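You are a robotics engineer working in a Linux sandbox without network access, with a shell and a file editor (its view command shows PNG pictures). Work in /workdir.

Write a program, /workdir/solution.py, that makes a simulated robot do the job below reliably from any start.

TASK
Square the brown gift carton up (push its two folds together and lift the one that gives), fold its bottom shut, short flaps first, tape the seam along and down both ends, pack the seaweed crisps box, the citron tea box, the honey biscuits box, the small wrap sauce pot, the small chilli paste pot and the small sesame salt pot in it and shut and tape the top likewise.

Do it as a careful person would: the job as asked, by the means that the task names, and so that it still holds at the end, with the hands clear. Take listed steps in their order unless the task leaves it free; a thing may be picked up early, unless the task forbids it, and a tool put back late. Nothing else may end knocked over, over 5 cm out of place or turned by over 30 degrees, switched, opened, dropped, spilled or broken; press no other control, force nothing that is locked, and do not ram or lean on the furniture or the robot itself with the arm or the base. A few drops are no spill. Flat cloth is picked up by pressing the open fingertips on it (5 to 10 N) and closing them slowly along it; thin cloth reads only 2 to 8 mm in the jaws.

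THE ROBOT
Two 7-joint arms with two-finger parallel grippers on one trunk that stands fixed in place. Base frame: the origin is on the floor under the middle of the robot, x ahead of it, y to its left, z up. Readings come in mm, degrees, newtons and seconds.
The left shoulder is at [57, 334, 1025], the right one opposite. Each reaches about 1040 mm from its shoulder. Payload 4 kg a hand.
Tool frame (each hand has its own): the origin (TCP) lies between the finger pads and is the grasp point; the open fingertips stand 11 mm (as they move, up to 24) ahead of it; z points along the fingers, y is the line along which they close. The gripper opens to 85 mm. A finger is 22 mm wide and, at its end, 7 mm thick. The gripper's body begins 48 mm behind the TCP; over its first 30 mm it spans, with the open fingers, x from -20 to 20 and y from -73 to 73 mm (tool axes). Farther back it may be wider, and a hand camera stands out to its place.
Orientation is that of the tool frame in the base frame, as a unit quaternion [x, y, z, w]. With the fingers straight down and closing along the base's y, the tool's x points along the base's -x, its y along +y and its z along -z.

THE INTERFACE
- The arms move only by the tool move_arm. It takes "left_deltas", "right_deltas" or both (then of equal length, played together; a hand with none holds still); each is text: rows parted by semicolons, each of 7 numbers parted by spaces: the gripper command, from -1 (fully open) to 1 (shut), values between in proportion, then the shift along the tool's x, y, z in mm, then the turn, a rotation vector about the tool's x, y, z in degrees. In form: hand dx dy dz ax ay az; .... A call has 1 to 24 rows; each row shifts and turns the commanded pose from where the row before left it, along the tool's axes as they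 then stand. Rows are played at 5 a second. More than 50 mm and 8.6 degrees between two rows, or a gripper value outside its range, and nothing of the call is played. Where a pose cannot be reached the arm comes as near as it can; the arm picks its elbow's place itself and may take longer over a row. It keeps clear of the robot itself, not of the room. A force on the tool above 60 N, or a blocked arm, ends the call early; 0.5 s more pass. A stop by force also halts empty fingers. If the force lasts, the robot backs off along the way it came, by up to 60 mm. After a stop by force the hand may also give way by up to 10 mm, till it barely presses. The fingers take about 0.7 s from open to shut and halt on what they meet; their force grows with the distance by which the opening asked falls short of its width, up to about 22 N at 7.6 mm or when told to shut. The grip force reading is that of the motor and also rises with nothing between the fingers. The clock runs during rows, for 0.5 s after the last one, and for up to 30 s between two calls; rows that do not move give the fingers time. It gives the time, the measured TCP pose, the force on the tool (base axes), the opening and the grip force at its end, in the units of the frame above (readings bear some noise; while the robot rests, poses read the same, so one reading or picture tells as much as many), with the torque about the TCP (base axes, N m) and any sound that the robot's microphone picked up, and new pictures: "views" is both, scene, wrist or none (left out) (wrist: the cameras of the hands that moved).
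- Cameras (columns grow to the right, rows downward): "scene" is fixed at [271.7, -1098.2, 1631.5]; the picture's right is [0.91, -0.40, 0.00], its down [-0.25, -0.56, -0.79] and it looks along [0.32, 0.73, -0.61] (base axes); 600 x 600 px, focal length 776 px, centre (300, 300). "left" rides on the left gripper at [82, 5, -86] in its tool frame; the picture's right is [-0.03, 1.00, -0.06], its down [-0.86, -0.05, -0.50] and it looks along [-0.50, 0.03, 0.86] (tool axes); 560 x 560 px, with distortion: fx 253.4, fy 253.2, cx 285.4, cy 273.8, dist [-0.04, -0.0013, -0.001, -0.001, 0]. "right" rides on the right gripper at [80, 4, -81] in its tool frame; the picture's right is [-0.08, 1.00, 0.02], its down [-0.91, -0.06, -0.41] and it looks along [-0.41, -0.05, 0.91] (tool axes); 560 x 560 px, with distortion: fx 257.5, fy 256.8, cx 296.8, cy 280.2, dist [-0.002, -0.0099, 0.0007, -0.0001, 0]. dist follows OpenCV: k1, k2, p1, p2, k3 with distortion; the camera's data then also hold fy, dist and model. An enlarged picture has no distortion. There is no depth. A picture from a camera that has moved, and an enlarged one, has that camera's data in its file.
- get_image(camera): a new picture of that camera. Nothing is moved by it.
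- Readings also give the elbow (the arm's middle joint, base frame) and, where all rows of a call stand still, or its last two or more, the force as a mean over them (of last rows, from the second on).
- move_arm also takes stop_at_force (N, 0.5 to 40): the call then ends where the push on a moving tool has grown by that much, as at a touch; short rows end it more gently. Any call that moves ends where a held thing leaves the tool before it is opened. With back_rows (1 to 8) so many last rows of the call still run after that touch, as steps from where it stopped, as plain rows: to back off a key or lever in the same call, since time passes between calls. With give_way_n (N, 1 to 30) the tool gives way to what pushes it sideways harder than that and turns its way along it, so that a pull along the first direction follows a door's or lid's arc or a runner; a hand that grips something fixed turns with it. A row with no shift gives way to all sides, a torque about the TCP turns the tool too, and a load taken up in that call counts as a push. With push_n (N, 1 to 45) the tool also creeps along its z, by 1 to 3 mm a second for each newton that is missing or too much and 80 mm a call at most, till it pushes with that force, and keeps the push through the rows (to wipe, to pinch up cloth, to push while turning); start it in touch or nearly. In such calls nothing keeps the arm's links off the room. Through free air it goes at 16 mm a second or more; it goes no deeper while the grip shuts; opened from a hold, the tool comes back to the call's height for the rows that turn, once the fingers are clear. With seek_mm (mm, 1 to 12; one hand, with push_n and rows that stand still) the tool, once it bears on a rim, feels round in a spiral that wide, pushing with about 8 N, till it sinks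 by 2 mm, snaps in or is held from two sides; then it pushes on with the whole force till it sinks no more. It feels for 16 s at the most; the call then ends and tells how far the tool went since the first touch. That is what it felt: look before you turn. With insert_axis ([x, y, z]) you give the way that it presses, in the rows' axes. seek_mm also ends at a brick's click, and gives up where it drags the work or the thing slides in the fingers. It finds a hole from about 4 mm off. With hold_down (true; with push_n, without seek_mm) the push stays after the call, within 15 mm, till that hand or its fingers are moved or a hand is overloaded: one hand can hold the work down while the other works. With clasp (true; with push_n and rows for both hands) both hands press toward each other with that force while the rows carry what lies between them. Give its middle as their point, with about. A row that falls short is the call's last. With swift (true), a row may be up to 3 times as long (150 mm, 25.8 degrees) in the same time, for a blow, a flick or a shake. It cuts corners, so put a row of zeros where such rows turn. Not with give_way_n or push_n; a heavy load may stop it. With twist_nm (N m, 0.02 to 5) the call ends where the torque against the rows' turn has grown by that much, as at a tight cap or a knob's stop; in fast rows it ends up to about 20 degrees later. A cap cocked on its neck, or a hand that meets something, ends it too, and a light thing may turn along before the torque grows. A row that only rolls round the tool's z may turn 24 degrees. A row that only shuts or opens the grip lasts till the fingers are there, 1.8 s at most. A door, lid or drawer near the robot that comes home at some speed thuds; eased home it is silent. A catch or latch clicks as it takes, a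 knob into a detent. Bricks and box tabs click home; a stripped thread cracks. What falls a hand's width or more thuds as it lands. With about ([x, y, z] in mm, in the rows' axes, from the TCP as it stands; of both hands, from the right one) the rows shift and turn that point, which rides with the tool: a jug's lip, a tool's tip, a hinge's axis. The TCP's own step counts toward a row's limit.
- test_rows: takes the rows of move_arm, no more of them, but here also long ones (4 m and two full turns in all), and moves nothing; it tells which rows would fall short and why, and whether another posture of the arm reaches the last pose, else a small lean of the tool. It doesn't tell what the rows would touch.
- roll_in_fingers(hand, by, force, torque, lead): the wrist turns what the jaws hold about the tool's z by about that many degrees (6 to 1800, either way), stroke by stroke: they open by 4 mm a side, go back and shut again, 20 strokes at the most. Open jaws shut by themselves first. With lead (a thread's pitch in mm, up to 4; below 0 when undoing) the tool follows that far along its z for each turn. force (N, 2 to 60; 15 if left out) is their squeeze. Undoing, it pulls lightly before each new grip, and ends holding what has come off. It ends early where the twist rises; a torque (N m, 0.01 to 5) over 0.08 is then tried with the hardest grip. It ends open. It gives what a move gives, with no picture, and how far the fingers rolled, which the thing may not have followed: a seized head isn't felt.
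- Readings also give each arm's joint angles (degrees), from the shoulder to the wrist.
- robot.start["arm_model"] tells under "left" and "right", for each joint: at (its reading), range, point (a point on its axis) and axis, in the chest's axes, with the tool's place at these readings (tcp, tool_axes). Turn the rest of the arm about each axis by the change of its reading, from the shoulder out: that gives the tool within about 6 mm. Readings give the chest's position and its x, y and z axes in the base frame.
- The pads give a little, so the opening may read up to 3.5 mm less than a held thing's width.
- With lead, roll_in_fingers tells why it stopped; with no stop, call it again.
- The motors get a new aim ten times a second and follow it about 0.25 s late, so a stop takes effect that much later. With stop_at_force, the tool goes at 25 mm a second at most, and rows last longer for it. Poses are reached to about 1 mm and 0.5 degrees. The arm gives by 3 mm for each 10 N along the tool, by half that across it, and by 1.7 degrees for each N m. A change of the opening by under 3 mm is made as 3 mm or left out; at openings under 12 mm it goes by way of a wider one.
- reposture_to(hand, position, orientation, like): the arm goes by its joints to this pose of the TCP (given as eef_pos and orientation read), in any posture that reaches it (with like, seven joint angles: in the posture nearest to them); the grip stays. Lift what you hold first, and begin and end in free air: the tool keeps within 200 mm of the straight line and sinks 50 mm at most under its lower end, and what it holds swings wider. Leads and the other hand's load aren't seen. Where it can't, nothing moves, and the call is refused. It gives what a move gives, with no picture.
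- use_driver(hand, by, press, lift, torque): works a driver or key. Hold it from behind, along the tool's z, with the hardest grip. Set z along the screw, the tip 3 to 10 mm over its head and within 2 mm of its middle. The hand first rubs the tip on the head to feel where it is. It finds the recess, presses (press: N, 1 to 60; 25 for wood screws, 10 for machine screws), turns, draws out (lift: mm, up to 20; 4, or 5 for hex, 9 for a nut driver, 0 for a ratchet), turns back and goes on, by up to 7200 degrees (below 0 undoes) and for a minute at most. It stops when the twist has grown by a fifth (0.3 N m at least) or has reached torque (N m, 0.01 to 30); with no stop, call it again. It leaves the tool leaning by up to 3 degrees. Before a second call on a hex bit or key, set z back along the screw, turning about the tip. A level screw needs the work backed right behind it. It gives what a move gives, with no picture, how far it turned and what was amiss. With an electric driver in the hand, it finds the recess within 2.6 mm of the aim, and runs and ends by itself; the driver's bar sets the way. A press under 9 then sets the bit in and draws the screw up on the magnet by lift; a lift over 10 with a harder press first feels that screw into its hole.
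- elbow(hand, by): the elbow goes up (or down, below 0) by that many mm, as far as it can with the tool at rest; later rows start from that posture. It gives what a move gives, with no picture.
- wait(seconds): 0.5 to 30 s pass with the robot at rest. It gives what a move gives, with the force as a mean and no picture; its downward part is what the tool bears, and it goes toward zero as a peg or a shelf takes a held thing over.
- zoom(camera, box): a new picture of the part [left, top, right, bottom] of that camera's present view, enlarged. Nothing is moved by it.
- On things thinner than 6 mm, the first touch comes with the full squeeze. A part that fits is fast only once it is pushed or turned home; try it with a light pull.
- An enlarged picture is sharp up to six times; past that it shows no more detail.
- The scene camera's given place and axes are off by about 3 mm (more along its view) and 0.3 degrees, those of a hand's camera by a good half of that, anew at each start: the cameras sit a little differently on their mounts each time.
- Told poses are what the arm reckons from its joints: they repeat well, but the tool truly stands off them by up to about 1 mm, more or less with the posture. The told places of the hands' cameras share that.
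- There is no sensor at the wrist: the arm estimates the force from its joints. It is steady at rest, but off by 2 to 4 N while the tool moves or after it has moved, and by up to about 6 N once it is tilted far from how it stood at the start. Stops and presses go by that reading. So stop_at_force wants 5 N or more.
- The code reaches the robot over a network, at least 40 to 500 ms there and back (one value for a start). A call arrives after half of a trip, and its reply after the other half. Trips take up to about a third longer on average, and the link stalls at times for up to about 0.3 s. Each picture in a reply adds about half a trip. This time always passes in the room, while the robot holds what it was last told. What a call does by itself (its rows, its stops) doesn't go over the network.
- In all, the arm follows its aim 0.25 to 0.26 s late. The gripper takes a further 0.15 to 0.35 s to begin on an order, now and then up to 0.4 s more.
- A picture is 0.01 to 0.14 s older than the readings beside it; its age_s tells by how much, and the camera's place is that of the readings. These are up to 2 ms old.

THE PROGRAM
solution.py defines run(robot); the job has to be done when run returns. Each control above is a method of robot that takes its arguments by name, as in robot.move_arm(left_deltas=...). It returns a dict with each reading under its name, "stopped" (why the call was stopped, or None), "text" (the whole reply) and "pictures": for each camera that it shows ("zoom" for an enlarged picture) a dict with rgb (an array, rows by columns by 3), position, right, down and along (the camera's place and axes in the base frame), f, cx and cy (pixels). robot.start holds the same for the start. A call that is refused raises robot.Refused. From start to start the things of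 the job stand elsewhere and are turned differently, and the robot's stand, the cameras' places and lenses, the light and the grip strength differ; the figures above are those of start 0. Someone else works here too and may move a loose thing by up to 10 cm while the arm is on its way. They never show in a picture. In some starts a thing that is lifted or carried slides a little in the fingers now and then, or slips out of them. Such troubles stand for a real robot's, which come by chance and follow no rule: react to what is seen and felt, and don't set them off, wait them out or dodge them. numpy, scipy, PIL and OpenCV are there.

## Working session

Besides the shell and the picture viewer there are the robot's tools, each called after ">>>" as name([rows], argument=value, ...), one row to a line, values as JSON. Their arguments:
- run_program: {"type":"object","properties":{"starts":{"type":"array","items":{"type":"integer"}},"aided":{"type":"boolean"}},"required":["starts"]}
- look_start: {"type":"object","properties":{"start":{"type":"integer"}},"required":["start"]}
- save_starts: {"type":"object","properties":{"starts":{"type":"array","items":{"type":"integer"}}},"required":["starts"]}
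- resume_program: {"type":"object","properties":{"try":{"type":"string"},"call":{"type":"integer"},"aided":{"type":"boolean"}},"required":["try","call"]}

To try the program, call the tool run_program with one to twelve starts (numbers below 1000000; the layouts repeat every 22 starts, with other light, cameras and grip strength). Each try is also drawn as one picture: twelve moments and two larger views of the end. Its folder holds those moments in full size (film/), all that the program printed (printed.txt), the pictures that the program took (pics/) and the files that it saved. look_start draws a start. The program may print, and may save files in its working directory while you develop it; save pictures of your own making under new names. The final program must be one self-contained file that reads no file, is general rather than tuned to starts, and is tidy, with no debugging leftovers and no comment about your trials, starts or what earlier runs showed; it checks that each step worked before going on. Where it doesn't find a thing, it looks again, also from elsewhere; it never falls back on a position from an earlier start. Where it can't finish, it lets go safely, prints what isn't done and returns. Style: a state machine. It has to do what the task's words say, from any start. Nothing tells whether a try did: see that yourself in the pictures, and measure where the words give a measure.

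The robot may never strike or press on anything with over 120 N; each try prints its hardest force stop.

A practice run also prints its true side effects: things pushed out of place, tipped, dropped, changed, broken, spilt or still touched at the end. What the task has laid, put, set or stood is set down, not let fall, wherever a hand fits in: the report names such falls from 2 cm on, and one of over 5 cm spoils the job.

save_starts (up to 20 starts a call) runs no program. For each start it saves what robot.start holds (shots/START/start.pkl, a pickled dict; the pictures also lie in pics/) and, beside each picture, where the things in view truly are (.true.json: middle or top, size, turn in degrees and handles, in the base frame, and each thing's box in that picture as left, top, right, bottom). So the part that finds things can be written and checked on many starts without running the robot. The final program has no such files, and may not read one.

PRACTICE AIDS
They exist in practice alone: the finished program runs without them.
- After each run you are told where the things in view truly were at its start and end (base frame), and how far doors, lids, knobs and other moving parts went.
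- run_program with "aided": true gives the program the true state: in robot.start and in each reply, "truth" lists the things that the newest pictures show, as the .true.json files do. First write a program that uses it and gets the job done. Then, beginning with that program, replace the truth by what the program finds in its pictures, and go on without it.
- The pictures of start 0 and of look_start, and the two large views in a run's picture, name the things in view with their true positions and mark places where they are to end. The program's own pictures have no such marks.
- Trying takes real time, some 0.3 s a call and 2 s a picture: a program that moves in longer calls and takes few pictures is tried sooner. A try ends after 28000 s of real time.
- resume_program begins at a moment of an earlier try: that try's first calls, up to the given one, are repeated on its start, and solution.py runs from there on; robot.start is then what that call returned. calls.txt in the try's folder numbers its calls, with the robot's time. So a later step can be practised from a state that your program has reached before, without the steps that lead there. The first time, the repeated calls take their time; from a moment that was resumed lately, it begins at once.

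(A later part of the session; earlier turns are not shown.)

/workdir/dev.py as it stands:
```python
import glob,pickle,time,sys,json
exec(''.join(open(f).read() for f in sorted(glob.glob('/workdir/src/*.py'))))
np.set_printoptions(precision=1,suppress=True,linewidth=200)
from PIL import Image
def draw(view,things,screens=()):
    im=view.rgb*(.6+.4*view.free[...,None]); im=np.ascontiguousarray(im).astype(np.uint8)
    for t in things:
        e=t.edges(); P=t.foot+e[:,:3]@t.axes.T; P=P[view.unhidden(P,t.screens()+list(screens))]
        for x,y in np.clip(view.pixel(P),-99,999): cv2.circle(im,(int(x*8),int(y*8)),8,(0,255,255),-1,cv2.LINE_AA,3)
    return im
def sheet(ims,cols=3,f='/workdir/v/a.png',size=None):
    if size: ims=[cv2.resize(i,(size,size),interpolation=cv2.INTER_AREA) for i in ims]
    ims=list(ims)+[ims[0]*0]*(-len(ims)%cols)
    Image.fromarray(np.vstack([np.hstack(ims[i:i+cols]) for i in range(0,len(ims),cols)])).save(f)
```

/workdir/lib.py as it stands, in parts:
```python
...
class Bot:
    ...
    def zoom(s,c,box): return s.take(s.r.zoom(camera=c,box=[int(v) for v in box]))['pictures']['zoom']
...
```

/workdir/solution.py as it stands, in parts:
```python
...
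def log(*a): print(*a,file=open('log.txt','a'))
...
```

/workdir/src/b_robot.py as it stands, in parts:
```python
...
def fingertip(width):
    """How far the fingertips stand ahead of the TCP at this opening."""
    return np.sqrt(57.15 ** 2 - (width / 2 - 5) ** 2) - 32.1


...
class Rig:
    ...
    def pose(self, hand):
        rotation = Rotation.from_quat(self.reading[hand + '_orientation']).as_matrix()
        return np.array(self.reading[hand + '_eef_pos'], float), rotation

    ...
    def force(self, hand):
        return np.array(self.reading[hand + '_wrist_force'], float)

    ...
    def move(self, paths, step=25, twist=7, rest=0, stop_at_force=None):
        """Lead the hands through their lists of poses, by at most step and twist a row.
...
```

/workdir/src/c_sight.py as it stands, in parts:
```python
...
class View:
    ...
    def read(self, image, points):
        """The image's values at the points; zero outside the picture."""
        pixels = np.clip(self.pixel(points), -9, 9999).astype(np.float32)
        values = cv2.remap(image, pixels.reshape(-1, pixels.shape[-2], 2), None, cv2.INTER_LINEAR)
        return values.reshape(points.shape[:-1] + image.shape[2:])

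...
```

>>> run_program(starts=[5,11,19,7], aided=true)

```text
start 5: the program ran to its end; ended at 29 s after 15 calls; force stops 0; side effects: gift carton right is still touched; gift carton back is still touched; gift carton left is still touched; picture: runs/028_start5/film.png
truly, at the start (base frame, mm): brown gift carton middle [667.0, -29.0, 733.0], turned -75.0 degrees; seaweed crisps box middle [733.0, 252.0, 753.0], turned -114.0 degrees; brown gift carton inside top [629.0, -39.0, 814.0], turned -75.0 degrees; citron tea box middle [689.0, 304.0, 753.0], turned -125.0 degrees; honey biscuits box middle [629.0, 355.0, 753.0], turned -125.0 degrees; small wrap sauce pot middle [563.0, 309.0, 753.0], turned 130.0 degrees; small chilli paste pot middle [667.0, 198.0, 753.0], turned 165.0 degrees; small sesame salt pot middle [613.0, 255.0, 753.0], turned 48.0 degrees; brown gift carton left bottom flap middle [581.0, -26.0, 739.0], turned to 0.0 degrees (shut 90.0, open 0.0); brown gift carton front bottom flap middle [584.0, -51.0, 733.0], turned to 0.0 degrees (shut 90.0, open 0.0); brown gift carton left wall middle [661.0, -5.0, 739.0], turned to 2.0 degrees (shut 90.0, open 0.0); brown gift carton back bottom flap middle [625.0, -206.0, 742.0], turned to 0.0 degrees (shut 90.0, open 0.0); goods tray middle [657.0, 274.0, 737.0], turned -137.0 degrees; brown gift carton right bottom flap middle [635.0, -229.0, 736.0], turned to -0.0 degrees (shut 90.0, open 0.0); brown gift carton back wall middle [708.0, -184.0, 742.0], turned to 178.0 degrees (shut 90.0, open 0.0); brown gift carton left top flap middle [741.0, 16.0, 739.0], turned to 0.0 degrees (shut 90.0, open 0.0)
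truly, at the end (base frame, mm): brown gift carton middle [666.0, -24.0, 734.0], turned -75.0 degrees; seaweed crisps box middle [733.0, 252.0, 753.0], turned -114.0 degrees; brown gift carton inside top [627.0, -33.0, 815.0], turned -75.0 degrees; citron tea box middle [689.0, 304.0, 753.0], turned -125.0 degrees; honey biscuits box middle [629.0, 355.0, 753.0], turned -125.0 degrees; small wrap sauce pot middle [563.0, 309.0, 753.0], turned 130.0 degrees; small chilli paste pot middle [667.0, 198.0, 753.0], turned 165.0 degrees; small sesame salt pot middle [613.0, 255.0, 753.0], turned 48.0 degrees; brown gift carton left wall middle [659.0, 1.0, 740.0], turned to 2.0 degrees (shut 90.0, open 0.0); brown gift carton right wall middle [713.0, -203.0, 738.0], turned to 2.0 degrees (shut 90.0, open 0.0); brown gift carton left bottom flap middle [580.0, -20.0, 740.0], turned to 0.0 degrees (shut 90.0, open 0.0); brown gift carton left top flap middle [739.0, 22.0, 740.0], turned to 0.0 degrees (shut 90.0, open 0.0); red tape gun middle [778.0, -404.0, 760.0], turned 7.0 degrees; brown gift carton back wall middle [706.0, -178.0, 745.0], turned to 178.0 degrees (shut 90.0, open 0.0); brown gift carton right bottom flap middle [633.0, -223.0, 738.0], turned to -0.0 degrees (shut 90.0, open 0.0); brown gift carton right top flap middle [792.0, -182.0, 738.0], turned to -0.0 degrees (shut 90.0, open 0.0)
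truly, parts that move: brown gift carton left bottom flap turns from 90 (shut) to 0 (open) degrees: 0 at the start, 0 to 0 on the way, 0 at the end; brown gift carton front bottom flap turns from 90 (shut) to 0 (open) degrees: 0 at the start, 0 to 0 on the way, 0 at the end; brown gift carton left wall turns from 90 (shut) to 0 (open) degrees: 2 at the start, 2 to 2 on the way, 2 at the end; brown gift carton back bottom flap turns from 90 (shut) to 0 (open) degrees: 0 at the start, 0 to 0 on the way, 0 at the end; brown gift carton right bottom flap turns from 90 (shut) to 0 (open) degrees: -0 at the start, -0 to -0 on the way, -0 at the end; brown gift carton back wall turns from 90 (shut) to 0 (open) degrees: 178 at the start, 178 to 178 on the way, 178 at the end; brown gift carton left top flap turns from 90 (shut) to 0 (open) degrees: 0 at the start, 0 to 0 on the way, 0 at the end; brown gift carton back top flap turns from 90 (shut) to 0 (open) degrees: 0 at the start, 0 to 0 on the way, 0 at the end

start 11: the program crashed; ended at 15 s after 6 calls; force stops 0; side effects: none; picture: runs/028_start11/film.png
truly, at the start (base frame, mm): brown gift carton middle [685.0, -283.0, 745.0], turned -112.0 degrees; seaweed crisps box middle [799.0, 54.0, 765.0], turned 89.0 degrees; brown gift carton inside top [649.0, -269.0, 827.0], turned -112.0 degrees; citron tea box middle [715.0, 46.0, 765.0], turned -54.0 degrees; honey biscuits box middle [622.0, 28.0, 765.0], turned 100.0 degrees; small wrap sauce pot middle [713.0, -57.0, 765.0], turned -65.0 degrees; small chilli paste pot middle [641.0, -47.0, 765.0], turned 47.0 degrees; small sesame salt pot middle [797.0, -29.0, 765.0], turned -39.0 degrees; brown gift carton back bottom flap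 middle [546.0, -400.0, 755.0], turned to 0.0 degrees (shut 90.0, open 0.0); brown gift carton front bottom flap middle [605.0, -251.0, 745.0], turned to 0.0 degrees (shut 90.0, open 0.0); brown gift carton left bottom flap middle [618.0, -230.0, 752.0], turned to 0.0 degrees (shut 90.0, open 0.0); brown gift carton back wall middle [626.0, -432.0, 755.0], turned to 178.0 degrees (shut 90.0, open 0.0); brown gift carton left wall middle [695.0, -260.0, 752.0], turned to 2.0 degrees (shut 90.0, open 0.0); goods tray middle [718.0, 3.0, 749.0], turned -85.0 degrees; brown gift carton back top flap middle [706.0, -464.0, 755.0], turned to 0.0 degrees (shut 90.0, open 0.0); brown gift carton left top flap middle [771.0, -291.0, 752.0], turned to 0.0 degrees (shut 90.0, open 0.0)
truly, at the end (base frame, mm): brown gift carton middle [685.0, -283.0, 745.0], turned -112.0 degrees; seaweed crisps box middle [799.0, 54.0, 765.0], turned 89.0 degrees; brown gift carton inside top [649.0, -269.0, 827.0], turned -112.0 degrees; citron tea box middle [715.0, 46.0, 765.0], turned -54.0 degrees; honey biscuits box middle [622.0, 28.0, 765.0], turned 100.0 degrees; small wrap sauce pot middle [713.0, -57.0, 765.0], turned -65.0 degrees; small chilli paste pot middle [641.0, -47.0, 765.0], turned 47.0 degrees; small sesame salt pot middle [797.0, -29.0, 765.0], turned -39.0 degrees; brown gift carton right wall middle [617.0, -455.0, 748.0], turned to 2.0 degrees (shut 90.0, open 0.0); brown gift carton back wall middle [626.0, -432.0, 755.0], turned to 178.0 degrees (shut 90.0, open 0.0); brown gift carton right bottom flap middle [540.0, -425.0, 748.0], turned to -0.0 degrees (shut 90.0, open 0.0); red tape gun middle [648.0, -645.0, 772.0], turned -29.0 degrees; brown gift carton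 right top flap middle [693.0, -486.0, 748.0], turned to -0.0 degrees (shut 90.0, open 0.0); brown gift carton back bottom flap middle [546.0, -400.0, 755.0], turned to 0.0 degrees (shut 90.0, open 0.0); brown gift carton back top flap middle [706.0, -464.0, 755.0], turned to 0.0 degrees (shut 90.0, open 0.0); brown gift carton front bottom flap middle [605.0, -251.0, 745.0], turned to 0.0 degrees (shut 90.0, open 0.0)
truly, parts that move: brown gift carton back bottom flap turns from 90 (shut) to 0 (open) degrees: 0 at the start, 0 to 0 on the way, 0 at the end; brown gift carton front bottom flap turns from 90 (shut) to 0 (open) degrees: 0 at the start, 0 to 0 on the way, 0 at the end; brown gift carton left bottom flap turns from 90 (shut) to 0 (open) degrees: 0 at the start, 0 to 0 on the way, 0 at the end; brown gift carton back wall turns from 90 (shut) to 0 (open) degrees: 178 at the start, 178 to 178 on the way, 178 at the end; brown gift carton left wall turns from 90 (shut) to 0 (open) degrees: 2 at the start, 2 to 2 on the way, 2 at the end; brown gift carton back top flap turns from 90 (shut) to 0 (open) degrees: 0 at the start, 0 to 0 on the way, 0 at the end; brown gift carton left top flap turns from 90 (shut) to 0 (open) degrees: 0 at the start, 0 to 0 on the way, 0 at the end; brown gift carton front top flap turns from 90 (shut) to 0 (open) degrees: 0 at the start, 0 to 0 on the way, 0 at the end
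Traceback (most recent call last):
  File "solution.py", line 14, in run
    t=time.time(); r.approach(h,[P(h,12,120),P(h,12,3),P(h,-25,3)],[table]); log('approach',time.time()-t)
                   ~~~~~~~~~~^^^^^^^^^^^^^^^^^^^^^^^^^^^^^^^^^^^^^^^^^^^^^^
  File "<string>", line 335, in approach
dev.Trouble: the left hand cannot reach its work

start 19: the program ran to its end; ended at 63 s after 34 calls; force stops 0; side effects: none; picture: runs/028_start19/film.png
truly, at the start (base frame, mm): brown gift carton middle [670.0, -205.0, 732.0], turned -111.0 degrees; seaweed crisps box middle [623.0, 172.0, 752.0], turned 11.0 degrees; brown gift carton inside top [633.0, -190.0, 814.0], turned -111.0 degrees; citron tea box middle [643.0, 3.0, 752.0], turned -6.0 degrees; honey biscuits box middle [629.0, 98.0, 752.0], turned 166.0 degrees; small wrap sauce pot middle [702.0, 169.0, 752.0], turned -91.0 degrees; small chilli paste pot middle [706.0, 86.0, 752.0], turned -53.0 degrees; small sesame salt pot middle [735.0, 21.0, 752.0], turned 173.0 degrees; brown gift carton front bottom flap middle [590.0, -174.0, 732.0], turned to 0.0 degrees (shut 90.0, open 0.0); brown gift carton left bottom flap middle [602.0, -152.0, 739.0], turned to 0.0 degrees (shut 90.0, open 0.0); brown gift carton back bottom flap middle [532.0, -323.0, 742.0], turned to 0.0 degrees (shut 90.0, open 0.0); brown gift carton right bottom flap middle [527.0, -348.0, 735.0], turned to -0.0 degrees (shut 90.0, open 0.0); brown gift carton left wall middle [679.0, -181.0, 739.0], turned to 2.0 degrees (shut 90.0, open 0.0); brown gift carton back wall middle [613.0, -354.0, 742.0], turned to 178.0 degrees (shut 90.0, open 0.0); brown gift carton left top flap middle [756.0, -211.0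, 739.0], turned to 0.0 degrees (shut 90.0, open 0.0); brown gift carton front top flap middle [751.0, -236.0, 732.0], turned to 0.0 degrees (shut 90.0, open 0.0)
truly, at the end (base frame, mm): seaweed crisps box middle [623.0, 172.0, 752.0], turned 11.0 degrees; brown gift carton inside top [633.0, -191.0, 814.0], turned -111.0 degrees; citron tea box middle [643.0, 3.0, 752.0], turned -6.0 degrees; honey biscuits box middle [629.0, 98.0, 752.0], turned 166.0 degrees; small wrap sauce pot middle [702.0, 169.0, 752.0], turned -91.0 degrees; small chilli paste pot middle [706.0, 86.0, 752.0], turned -53.0 degrees; small sesame salt pot middle [735.0, 21.0, 752.0], turned 173.0 degrees; brown gift carton left wall middle [679.0, -182.0, 739.0], turned to 2.0 degrees (shut 90.0, open 0.0); brown gift carton right wall middle [603.0, -378.0, 735.0], turned to 2.0 degrees (shut 90.0, open 0.0); brown gift carton left bottom flap middle [602.0, -152.0, 739.0], turned to 0.0 degrees (shut 90.0, open 0.0); brown gift carton back wall middle [612.0, -354.0, 742.0], turned to 178.0 degrees (shut 90.0, open 0.0); brown gift carton left top flap middle [755.0, -211.0, 739.0], turned to 0.0 degrees (shut 90.0, open 0.0); brown gift carton right bottom flap middle [526.0, -348.0, 735.0], turned to -0.0 degrees (shut 90.0, open 0.0); brown gift carton right top flap middle [680.0, -407.0, 735.0], turned to -0.0 degrees (shut 90.0, open 0.0); brown gift carton front bottom flap middle [589.0, -174.0, 732.0], turned to 0.0 degrees (shut 90.0, open 0.0); brown gift carton back bottom flap middle [531.0, -323.0, 742.0], turned to 0.0 degrees (shut 90.0, open 0.0)
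truly, parts that move: brown gift carton front bottom flap turns from 90 (shut) to 0 (open) degrees: 0 at the start, 0 to 0 on the way, 0 at the end; brown gift carton left bottom flap turns from 90 (shut) to 0 (open) degrees: 0 at the start, 0 to 0 on the way, 0 at the end; brown gift carton back bottom flap turns from 90 (shut) to 0 (open) degrees: 0 at the start, 0 to 0 on the way, 0 at the end; brown gift carton right bottom flap turns from 90 (shut) to 0 (open) degrees: -0 at the start, -0 to -0 on the way, -0 at the end; brown gift carton left wall turns from 90 (shut) to 0 (open) degrees: 2 at the start, 2 to 5.5 on the way, 2 at the end; brown gift carton back wall turns from 90 (shut) to 0 (open) degrees: 178 at the start, 174.6 to 178 on the way, 178 at the end; brown gift carton left top flap turns from 90 (shut) to 0 (open) degrees: 0 at the start, 0 to 0 on the way, 0 at the end; brown gift carton front top flap turns from 90 (shut) to 0 (open) degrees: 0 at the start, 0 to 0 on the way, 0 at the end

start 7: the program ran to its end; ended at 28 s after 14 calls; force stops 0; side effects: none; picture: runs/028_start7/film.png
truly, at the start (base frame, mm): seaweed crisps box middle [621.0, 26.0, 763.0], turned -165.0 degrees; brown gift carton inside top [571.0, -394.0, 824.0], turned -76.0 degrees; citron tea box middle [737.0, -97.0, 763.0], turned -163.0 degrees; honey biscuits box middle [678.0, -36.0, 763.0], turned 167.0 degrees; small wrap sauce pot middle [800.0, -20.0, 763.0], turned 4.0 degrees; small chilli paste pot middle [694.0, 86.0, 763.0], turned 31.0 degrees; small sesame salt pot middle [732.0, 24.0, 763.0], turned -8.0 degrees; brown gift carton left bottom flap middle [524.0, -380.0, 749.0], turned to 0.0 degrees (shut 90.0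, open 0.0); brown gift carton front bottom flap middle [526.0, -405.0, 743.0], turned to 0.0 degrees (shut 90.0, open 0.0); brown gift carton left wall middle [604.0, -360.0, 749.0], turned to 2.0 degrees (shut 90.0, open 0.0); brown gift carton back bottom flap middle [563.0, -560.0, 752.0], turned to 0.0 degrees (shut 90.0, open 0.0); brown gift carton left top flap middle [684.0, -341.0, 749.0], turned to 0.0 degrees (shut 90.0, open 0.0); brown gift carton front top flap middle [694.0, -364.0, 743.0], turned to 0.0 degrees (shut 90.0, open 0.0); brown gift carton back wall middle [647.0, -540.0, 752.0], turned to 178.0 degrees (shut 90.0, open 0.0); brown gift carton right bottom flap middle [573.0, -584.0, 746.0], turned to -0.0 degrees (shut 90.0, open 0.0); brown gift carton back top flap middle [731.0, -520.0, 752.0], turned to 0.0 degrees (shut 90.0, open 0.0)
truly, at the end (base frame, mm): seaweed crisps box middle [621.0, 26.0, 763.0], turned -165.0 degrees; citron tea box middle [737.0, -97.0, 763.0], turned -163.0 degrees; honey biscuits box middle [678.0, -36.0, 763.0], turned 167.0 degrees; small wrap sauce pot middle [800.0, -20.0, 763.0], turned 4.0 degrees; small chilli paste pot middle [694.0, 86.0, 763.0], turned 31.0 degrees; small sesame salt pot middle [732.0, 24.0, 763.0], turned -8.0 degrees; brown gift carton left wall middle [605.0, -366.0, 749.0], turned to 2.0 degrees (shut 90.0, open 0.0); red tape gun middle [697.0, -743.0, 770.0], turned 39.0 degrees; brown gift carton right wall middle [655.0, -571.0, 746.0], turned to 2.0 degrees (shut 90.0, open 0.0); brown gift carton left bottom flap middle [525.0, -386.0, 749.0], turned to 0.0 degrees (shut 90.0, open 0.0); brown gift carton left top flap middle [685.0, -347.0, 749.0], turned to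 0.0 degrees (shut 90.0, open 0.0); brown gift carton back wall middle [649.0, -546.0, 752.0], turned to 178.0 degrees (shut 90.0, open 0.0); brown gift carton right bottom flap middle [574.0, -590.0, 746.0], turned to -0.0 degrees (shut 90.0, open 0.0); brown gift carton front bottom flap middle [527.0, -411.0, 743.0], turned to 0.0 degrees (shut 90.0, open 0.0); brown gift carton back bottom flap middle [565.0, -566.0, 752.0], turned to 0.0 degrees (shut 90.0, open 0.0); brown gift carton back top flap middle [732.0, -526.0, 752.0], turned to 0.0 degrees (shut 90.0, open 0.0)
truly, parts that move: brown gift carton left bottom flap turns from 90 (shut) to 0 (open) degrees: 0 at the start, 0 to 0 on the way, 0 at the end; brown gift carton front bottom flap turns from 90 (shut) to 0 (open) degrees: 0 at the start, 0 to 0 on the way, 0 at the end; brown gift carton left wall turns from 90 (shut) to 0 (open) degrees: 2 at the start, 2 to 2 on the way, 2 at the end; brown gift carton back bottom flap turns from 90 (shut) to 0 (open) degrees: 0 at the start, 0 to 0 on the way, 0 at the end; brown gift carton left top flap turns from 90 (shut) to 0 (open) degrees: 0 at the start, 0 to 0 on the way, 0 at the end; brown gift carton front top flap turns from 90 (shut) to 0 (open) degrees: 0 at the start, 0 to 0 on the way, 0 at the end; brown gift carton back wall turns from 90 (shut) to 0 (open) degrees: 178 at the start, 178 to 178 on the way, 178 at the end; brown gift carton right bottom flap turns from 90 (shut) to 0 (open) degrees: -0 at the start, -0 to -0 on the way, -0 at the end
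```

```bash
cd /workdir; tail -n 40 runs/028*/log.txt | sed 's/np.float64//g'; head -12 runs/028_start5/calls.txt | cut -c1-150
```

```text
==> runs/028_start11/log.txt <==
approach 7.580004453659058
right True z0 -1.4381768866151106 [-1.5 -2.5  1.9]

==> runs/028_start19/log.txt <==
approach 9.291598081588745
right True z0 -0.8381768866150878 [ 0.2 -2.2 -1.3]
approach 7.907841444015503
left True z0 -1.6315449917328806 [ 0.2 -0.7  1.3]
4 7.7 2 span 368.7 z [(3.5), (7.3)] F [ 0.5  0.2 -1.3] [ 2.5  0.2 -2. ]
4 7.7 8 span 367.5 z [(3.7), (7.5)] F [-6.9  0.7 -0.6] [ 7.5  0.9 -1.7]
4 7.7 14 span 367.4 z [(3.7), (10.0)] F [-10.8  -0.4   0.8] [11.4  2.3 -3.5]
4 7.7 18 span 367.4 z [(3.7), (12.1)] F [-14.3   0.2   0.8] [14.8  1.1 -4.5]
4 7.7 22 span 367.0 z [(3.8), (14.9)] F [-17.3   1.    1.3] [19.1  1.6 -3.6]
4 7.7 25 span 366.6 z [(3.9), (16.9)] F [-20.1  -1.1   2.3] [20.9  1.7 -2.9]
4 8.7 2 span 368.6 z [(4.3), (9.0)] F [-1.2  0.5  0.3] [ 1.9 -0.2  0.7]
4 8.7 8 span 367.5 z [(4.1), (8.2)] F [-6.1 -0.2  0.8] [8.2 0.1 0.6]
4 8.7 14 span 367.4 z [(4.0), (11.0)] F [-11.4  -0.2   1.6] [12.5  0.1 -1.6]
4 8.7 18 span 367.0 z [(4.1), (13.1)] F [-15.2  -0.2   1.7] [15.3  0.2 -0.5]
4 8.7 22 span 366.8 z [(4.0), (15.9)] F [-17.8  -0.5   1.9] [19.8 -0.2  0.3]
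4 8.7 25 span 366.9 z [(4.0), (17.9)] F [-21.1  -1.    2.3] [21.5  1.2 -0.4]
4 9.7 2 span 368.5 z [(3.6), (10.0)] F [-0.6 -0.4 -0.2] [ 2.7 -0.1  0.2]
4 9.7 8 span 367.7 z [(4.1), (9.4)] F [-7.2 -0.8  0.2] [ 7.7 -0.2  0.9]
4 9.7 14 span 367.2 z [(3.4), (11.6)] F [-11.4  -1.2   0.8] [12.9 -1.4 -0.7]
4 9.7 18 span 366.9 z [(3.4), (14.9)] F [-14.2  -0.9   0. ] [15.  -1.2  0.2]
4 9.7 22 span 366.8 z [(3.4), (16.9)] F [-17.8  -0.1   0.8] [19.5 -0.6  1. ]
4 9.7 25 span 366.5 z [(3.3), (18.7)] F [-20.8  -1.8   1.9] [23.  -1.4  1.4]

==> runs/028_start5/log.txt <==
approach 8.081434488296509
right True z0 -0.9381768866151106 [ 0.9 -0.5  1.3]
approach 2.5443332195281982
left True z0 -2.1315449917328806 [-2.4 -1.   0.7]
7 9.3 2 span 370.0 z [(7.8), (9.3)] F [ 1.   1.3 -1.5] [-0.1 -0.2  0.4]
7 9.3 8 span 360.1 z [(8.7), (9.3)] F [-2.4  0.6  1.8] [ 1.6 -0.9  0.2]
7 9.3 14 span 352.2 z [(9.0), (12.8)] F [-2.3  0.1  5.4] [ 5.1 -0.2 -0.8]

==> runs/028_start7/log.txt <==
approach 6.716711044311523
right True z0 48.06182311338489 [-3.2  0.9  3.7]
approach 6.687645435333252
left True z0 -1.9315449917328351 [ 0.6 -1.5  0.6]
4 9.3 2 span 367.8 z [(3.6), (7.2)] F [ 0.8  0.1 -0.7] [ 1.2  1.  -3.4]
4 9.3 8 span 356.1 z [(4.5), (6.7)] F [ 0.4 -0.2 -1.1] [-0.5  2.1 -3.2]
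1 1.8 s move_arm
2 6.9 s reposture_to
3 10.4 s reposture_to
4 11.9 s move_arm
5 14.5 s move_arm
6 15.3 s move_arm
7 18.0 s reposture_to
8 19.6 s move_arm
9 22.4 s move_arm
10 23.1 s move_arm
11 24.5 s move_arm
12 26.3 s move_arm
```

```bash
cd /workdir; python3 - <<'E'
s=open('solution.py').read()
s=s[:s.index("    tries=")]+'''    for hl,hr in [(3.5,9.3),(2.5,9.3),(5,9.3),(3.5,7.3),(3.5,11.3),(5,11),(5,7.5),(2.5,7.5),(2.5,11)]:
        r.move({'left':[P('left',6,hl)],'right':[P('right',6,hr)]},step=5,rest=2)
        F0={h:r.force(h) for h in HANDS}; out=[]
        r.move({'left':[P('left',-8,hl)],'right':[P('right',-8,hr)]},step=2)
        Q={h:r.pose(h)[0]+r.pose(h)[1]@R[h].T@V[h] for h in HANDS}; z=np.array([Q[h][2]-zt-z0[h] for h in HANDS])
        for d in (8,12,16,20,25):
            r.move({'left':[P('left',-d,hl)],'right':[P('right',-d,hr+12)]},step=2)
            th=[t['now'] for t in robot.zoom(camera='scene',box=[0,0,600,600])['truth'] if t['name'].endswith('left wall')]
            out.append('%.0fN:%s'%((r.force('right')-F0['right'])@u,th))
            if th and th[0]>5: break
        log(hl,hr,z,*out)
        r.move({'left':[P('left',-8,hl),P('left',6,hl)],'right':[P('right',-8,hr),P('right',6,hr)]},step=4)
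'''
open('solution.py','w').write(s)
E
```

```text
(no output)
```

>>> run_program(starts=[19], aided=true)

```text
start 19: the program ran to its end; ended at 131 s after 105 calls; force stops 0; side effects: none; picture: runs/029_start19/film.png
truly, at the start (base frame, mm): brown gift carton middle [670.0, -205.0, 732.0], turned -111.0 degrees; seaweed crisps box middle [623.0, 172.0, 752.0], turned 11.0 degrees; brown gift carton inside top [633.0, -190.0, 814.0], turned -111.0 degrees; citron tea box middle [643.0, 3.0, 752.0], turned -6.0 degrees; honey biscuits box middle [629.0, 98.0, 752.0], turned 166.0 degrees; small wrap sauce pot middle [702.0, 169.0, 752.0], turned -91.0 degrees; small chilli paste pot middle [706.0, 86.0, 752.0], turned -53.0 degrees; small sesame salt pot middle [735.0, 21.0, 752.0], turned 173.0 degrees; brown gift carton front bottom flap middle [590.0, -174.0, 732.0], turned to 0.0 degrees (shut 90.0, open 0.0); brown gift carton left bottom flap middle [602.0, -152.0, 739.0], turned to 0.0 degrees (shut 90.0, open 0.0); brown gift carton back bottom flap middle [532.0, -323.0, 742.0], turned to 0.0 degrees (shut 90.0, open 0.0); brown gift carton right bottom flap middle [527.0, -348.0, 735.0], turned to -0.0 degrees (shut 90.0, open 0.0); brown gift carton left wall middle [679.0, -181.0, 739.0], turned to 2.0 degrees (shut 90.0, open 0.0); brown gift carton back wall middle [613.0, -354.0, 742.0], turned to 178.0 degrees (shut 90.0, open 0.0); brown gift carton left top flap middle [756.0, -211.0, 739.0], turned to 0.0 degrees (shut 90.0, open 0.0); brown gift carton front top flap middle [751.0, -236.0, 732.0], turned to 0.0 degrees (shut 90.0, open 0.0)
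truly, at the end (base frame, mm): seaweed crisps box middle [623.0, 172.0, 752.0], turned 11.0 degrees; brown gift carton inside top [634.0, -186.0, 814.0], turned -112.0 degrees; citron tea box middle [643.0, 3.0, 752.0], turned -6.0 degrees; honey biscuits box middle [629.0, 98.0, 752.0], turned 166.0 degrees; small wrap sauce pot middle [702.0, 169.0, 752.0], turned -91.0 degrees; small chilli paste pot middle [706.0, 86.0, 752.0], turned -53.0 degrees; small sesame salt pot middle [735.0, 21.0, 752.0], turned 173.0 degrees; brown gift carton left wall middle [680.0, -178.0, 739.0], turned to 2.0 degrees (shut 90.0, open 0.0); brown gift carton right wall middle [601.0, -373.0, 735.0], turned to 2.0 degrees (shut 90.0, open 0.0); brown gift carton left bottom flap middle [603.0, -147.0, 739.0], turned to 0.0 degrees (shut 90.0, open 0.0); brown gift carton left top flap middle [756.0, -208.0, 739.0], turned to 0.0 degrees (shut 90.0, open 0.0); brown gift carton back wall middle [611.0, -349.0, 742.0], turned to 178.0 degrees (shut 90.0, open 0.0); brown gift carton right bottom flap middle [525.0, -342.0, 735.0], turned to -0.0 degrees (shut 90.0, open 0.0); brown gift carton right top flap middle [678.0, -403.0, 735.0], turned to -0.0 degrees (shut 90.0, open 0.0); brown gift carton front bottom flap middle [590.0, -169.0, 732.0], turned to 0.0 degrees (shut 90.0, open 0.0); brown gift carton front top flap middle [750.0, -233.0, 732.0], turned to 0.0 degrees (shut 90.0, open 0.0)
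truly, parts that move: brown gift carton front bottom flap turns from 90 (shut) to 0 (open) degrees: 0 at the start, 0 to 0 on the way, 0 at the end; brown gift carton left bottom flap turns from 90 (shut) to 0 (open) degrees: 0 at the start, 0 to 0 on the way, 0 at the end; brown gift carton back bottom flap turns from 90 (shut) to 0 (open) degrees: 0 at the start, 0 to 0 on the way, 0 at the end; brown gift carton right bottom flap turns from 90 (shut) to 0 (open) degrees: -0 at the start, -0 to -0 on the way, -0 at the end; brown gift carton left wall turns from 90 (shut) to 0 (open) degrees: 2 at the start, 2 to 6.5 on the way, 2 at the end; brown gift carton back wall turns from 90 (shut) to 0 (open) degrees: 178 at the start, 173.5 to 178 on the way, 178 at the end; brown gift carton left top flap turns from 90 (shut) to 0 (open) degrees: 0 at the start, 0 to 0 on the way, 0 at the end; brown gift carton front top flap turns from 90 (shut) to 0 (open) degrees: 0 at the start, 0 to 0 on the way, 0 at the end
```

```bash
cd /workdir; tail -n 40 runs/029*/log.txt
```

```text
approach 9.564783096313477
right True z0 -0.8381768866150878 [ 0.4 -2.3 -1.4]
approach 7.972929954528809
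left True z0 -1.6315449917328806 [-0.1 -0.4  1.2]
3.5 9.3 [3.4 8.9] 3N:[2.0] 7N:[2.0] 12N:[6.2]
2.5 9.3 [3.1 9.1] 4N:[2.0] 8N:[2.0] 10N:[6.0]
5 9.3 [3.7 8.9] 9N:[2.0] 12N:[2.0] 15N:[6.2]
3.5 7.3 [3.4 7.3] 9N:[2.0] 11N:[2.0] 14N:[2.0] 17N:[5.5]
3.5 11.3 [ 3.3 10.5] 4N:[2.0] 7N:[2.0] 10N:[2.0] 15N:[2.0] 18N:[6.5]
5 11 [ 3.1 10. ] 5N:[2.0] 8N:[2.0] 12N:[2.0] 16N:[6.2]
5 7.5 [3.2 7.3] 3N:[2.0] 8N:[2.0] 11N:[2.0] 14N:[5.6]
2.5 7.5 [3.3 7.4] 4N:[2.0] 8N:[2.0] 13N:[2.0] 18N:[5.8]
2.5 11 [ 3.1 10.1] 3N:[2.0] 8N:[2.0] 11N:[2.0] 15N:[6.2]
```

```bash
cd /workdir
for r in 023 024 025; do echo "== $r"; grep -v '^import\|^from\|^def' runs/${r}_start5/solution.py | cut -c1-220; cut -c1-130 runs/${r}_start5/printed.txt | head -34; done
```

```text
== 023
    b=Bot(robot)
    m=np.array([669,-24.5,857.]); u=Rz(-72.5)@[1,0,0]; w=np.cross(Z,u)
    b.grip={'left':gcmd(50),'right':1.}; b.cmd['left']=(b.pos('left')-[1.6,-.4,9.2],b.R('left'))
    pt=np.array([-55,-16.5,3]); Rt=frame([sind(45),0,-cosd(45)],x=Z); roller=np.array([141.5,-50.5,0])
    t=-u; M=np.array([u,w,Z]); rt=Rt.T@(roller-pt)
    E=m+47*Z+3*w
    def gun(a,h,lean):
        gx=-Z*cosd(lean)-t*sind(lean); gy=-t*cosd(lean)+Z*sind(lean); Q=np.column_stack([gx,gy,np.cross(gx,gy)])
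        return E+a*u+h*Z+Q@(pt-roller),Q@Rt
    def say(r,tag):
        P=b.pos('right')+b.R('right')@rt; C=b.cmd['right'][0]+b.cmd['right'][1]@rt
        print(tag,M@(P-E),'d',M@(P-C),'F',M@b.F('right'),[l for l in r['text'].split('\n') if 'heard' in l])
    def mv(tag,*P): say(b.path(right=[gun(*p) for p in P],step=5,turn=3,hold=2),tag)
    L=-55
    ready(b,'right',[gun(200,60,L),gun(120,-55,L),gun(110,12,-20),gun(0,12,0),gun(-110,12,30),gun(-120,-40,50)])
    b.path(right=[gun(140,-55,L)])
    mv('touch',(118,-55,L)); mv('up',(118,-45,L)); mv('up',(118,-35,L)); mv('up',(118,-25,L)); mv('up',(118,-15,L)); mv('up',(118,-5,L))
    mv('edge',(116,2,-48),(110,7,-40),(103,10,-30)); b.shot(E+108*u,70)
    mv('top',(90,9,-15)); mv('top',(50,9,0)); mv('top',(0,9,0)); b.shot(E+60*u,110)
    b.by('left',40*Z,step=10,views='scene'); b.angles('left off'); b.shot(E,150)
    b.path(left=[(b.pos('left')+100*Z-100*u,None),([450,650,1150],None)])
    mv('top',(-50,9,10)); mv('top',(-100,9,30)); b.img('scene'); b.angles()
    mv('edge',(-110,7,38),(-116,2,45),(-118,-5,50)); b.shot(E,150); b.angles()
    mv('down',(-118,-15,50)); mv('down',(-117,-30,50)); mv('down',(-116,-45,50)); b.shot(E,150); b.angles()
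plan right [-13.  57.  38.  55.  84. -94.  43.] 12
touch [121.5  -0.1 -54.9] d [ 3.5 -0.1  0.1] F [ 4.2  0.1 -6.1] []
up [121.3  -0.6 -45.5] d [ 3.3 -0.6 -0.5] F [ 2.7 -0.1 -6.5] []
up [121.1  -0.8 -35.5] d [ 3.1 -0.8 -0.5] F [ 4.1  0.6 -5.2] []
up [121.4  -0.8 -25.7] d [ 3.4 -0.8 -0.7] F [ 3.5  1.8 -5.6] []
up [121.2  -0.9 -15.8] d [ 3.2 -0.9 -0.8] F [ 3.4  0.7 -6.2] []
up [121.1  -0.7  -5.7] d [ 3.1 -0.7 -0.7] F [ 2.8  0.3 -6.4] []
edge [99.8 -1.4 14.8] d [-3.2 -1.4  4.8] F [-1.6  0.8  0.6] []
top [87.6 -0.4 14.6] d [-2.4 -0.4  5.6] F [2.  0.5 5. ] []
top [49.6  1.  14.5] d [-0.4  1.   5.5] F [1.1 1.3 5. ] ['heard: rip, rip']
top [-0.3  0.8 14.6] d [-0.3  0.8  5.6] F [2.6 0.  5.9] ['heard: rip, rip']
left off bb=90.3 fb=90.3 lb=90 rb=90 ft=0.3 lt=0 bw=92.1 lw=87.9 rw=87.9 [[590.0, -46.0, 857.0], -72.0, 90]
top [-49.1   0.8  14.4] d [0.9 0.8 5.4] F [0.2 2.  6.4] ['heard: rip, rip, rip']
top [-95.2   0.4  13.2] d [4.8 0.4 4.2] F [2.8 0.8 5.3] []
 bb=90.3 fb=90.3 lb=90 rb=90 ft=0.5 lt=0 bw=92.1 lw=87.9 rw=87.9 [[590.0, -46.0, 857.0], -72.0, 90]
edge [-110.9    2.5    8.5] d [ 7.1  2.5 13.5] F [-0.   0.2 10.3] []
 bb=90.3 fb=90.3 lb=90 rb=90 lt=0 bw=92.1 lw=87.9 [[588.0, -47.0, 857.0], -72.0, 90]
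down [-113.3    4.5    5.2] d [ 4.7  4.5 20.2] F [-4.5  0.1 16.2] []
down [-111.9    3.8  -11.4] d [ 5.1  3.8 18.6] F [-3.1  2.  13.8] []
down [-115.9   -1.1  -47. ] d [ 0.1 -1.1 -2. ] F [ 0.1 -0.6 -3.6] []
 bb=90.3 fb=90.3 lb=90 lt=0 bw=92.1 lw=87.9 [[595.0, -107.0, 857.0], -73.0, 90]
== 024
    T=Tape(robot); b=T.b; gun=T.gun; mv=T.mv; E=T.E; u=T.u
    L=-70
    ready(b,'right',[gun(200,60,L),gun(120,-55,L),gun(110,12,-20),gun(0,12,0)])
    b.path(right=[gun(140,-62,L)])
    mv('touch',(118,-62,L)); b.shot(E+108*u-30*Z,70)
    for h in (-52,-42,-32,-22,-12):
        mv('up',(118,h,L)); b.shot(E+108*u-30*Z,70)
plan right [-27.  65.   9.  48.  96. -89.  38.] 21
touch [121.8  -0.9 -61.8] d [ 3.8 -0.9  0.2] F [ 5.1  0.7 -5.3]
up [121.8  -0.8 -53.5] d [ 3.8 -0.8 -1.5] F [ 4.2 -0.1 -6.2]
up [121.7  -0.8 -43.2] d [ 3.7 -0.8 -1.2] F [ 5.5  0.5 -5. ] heard: rip
up [122.   -0.5 -33. ] d [ 4.  -0.5 -1. ] F [ 4.7  1.5 -5.7] heard: rip
up [121.6  -0.8 -23.3] d [ 3.6 -0.8 -1.3] F [ 5.4  1.5 -5.9]
up [121.6  -0.8 -13. ] d [ 3.6 -0.8 -1. ] F [ 4.7  2.  -5.9] heard: rip
== 025
    T=Tape(robot); b=T.b; gun=T.gun; mv=T.mv; E=T.E; u=T.u
    L=-15
    b.by('left',-8*Z)
    ready(b,'right',[gun(200,60,L),gun(120,-55,L),gun(120,-55,-70),gun(110,12,-20),gun(0,12,0)])
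    b.path(right=[gun(140,-30,L)])
    mv('near',(125,-30,L))
    for a in (120,117,114,111,108,105): mv(a,(a,-30,L),step=.5)
    b.shot(E+108*u-30*Z,70)
    for L,a in ((-25,108),(-35,111),(-45,113),(-55,115)): mv(L,(a,-30,L))
    b.shot(E+108*u-30*Z,70)
    mv('off',(127,-30,L),(127,-12,L),(123,-12,L))
    for a in (121,120,119,118,117,116): mv(a,(a,-12,L),step=.3)
    b.shot(E+108*u-30*Z,70)
plan right [ 10.  30.  36.  70. 120. -62.  48.] 24
near [125.4  -0.3 -30.5] d [ 0.4 -0.3 -0.5] F [ 1.9  1.6 -4.1]
120 [120.7  -0.2 -30.5] d [ 0.7 -0.2 -0.5] F [ 2.4  0.8 -3.8]
117 [120.1  -0.8 -30.5] d [ 3.1 -0.8 -0.5] F [ 4.2  1.9 -3.8]
114 [119.5  -0.1 -31.1] d [ 5.5 -0.1 -1.1] F [ 5.1  1.4 -4.1]
111 [119.5  -0.5 -32.2] d [ 8.5 -0.5 -2.2] F [ 5.5  1.4 -5. ] heard: rip
108 [119.3  -0.5 -33.2] d [11.3 -0.5 -3.2] F [ 6.6  1.4 -4.9]
105 [119.    0.2 -33.2] d [14.   0.2 -3.2] F [ 9.5  1.8 -3.4]
-25 [118.7   0.  -33.9] d [10.7  0.  -3.9] F [ 4.8  1.5 -5.8]
-35 [119.1  -0.5 -33.4] d [ 8.1 -0.5 -3.4] F [ 4.3  1.1 -5. ]
-45 [119.9  -0.  -34.6] d [ 6.9 -0.  -4.6] F [ 3.4  0.5 -5. ]
-55 [120.4  -0.  -34.8] d [ 5.4 -0.  -4.8] F [ 4.3  1.1 -4.5] heard: rip
off [123.1  -0.7 -12.9] d [ 0.1 -0.7 -0.9] F [ 0.2  2.4 -5.8]
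121 [120.7  -0.4 -12.9] d [-0.3 -0.4 -0.9] F [ 1.2  1.9 -6.2]
120 [120.5   0.3 -14.2] d [ 0.5  0.3 -2.2] F [ 2.9  1.7 -6. ]
119 [120.6   0.  -14.8] d [ 1.6  0.  -2.8] F [ 3.7  1.8 -5.8]
118 [120.4  -0.3 -14.5] d [ 2.4 -0.3 -2.5] F [ 3.9  1.7 -5.8]
117 [120.5  -0.4 -14.8] d [ 3.5 -0.4 -2.8] F [ 4.6  2.1 -6.4] heard: rip
116 [120.7   0.1 -15.1] d [ 4.7  0.1 -3.1] F [ 5.1  2.4 -6.3]
```

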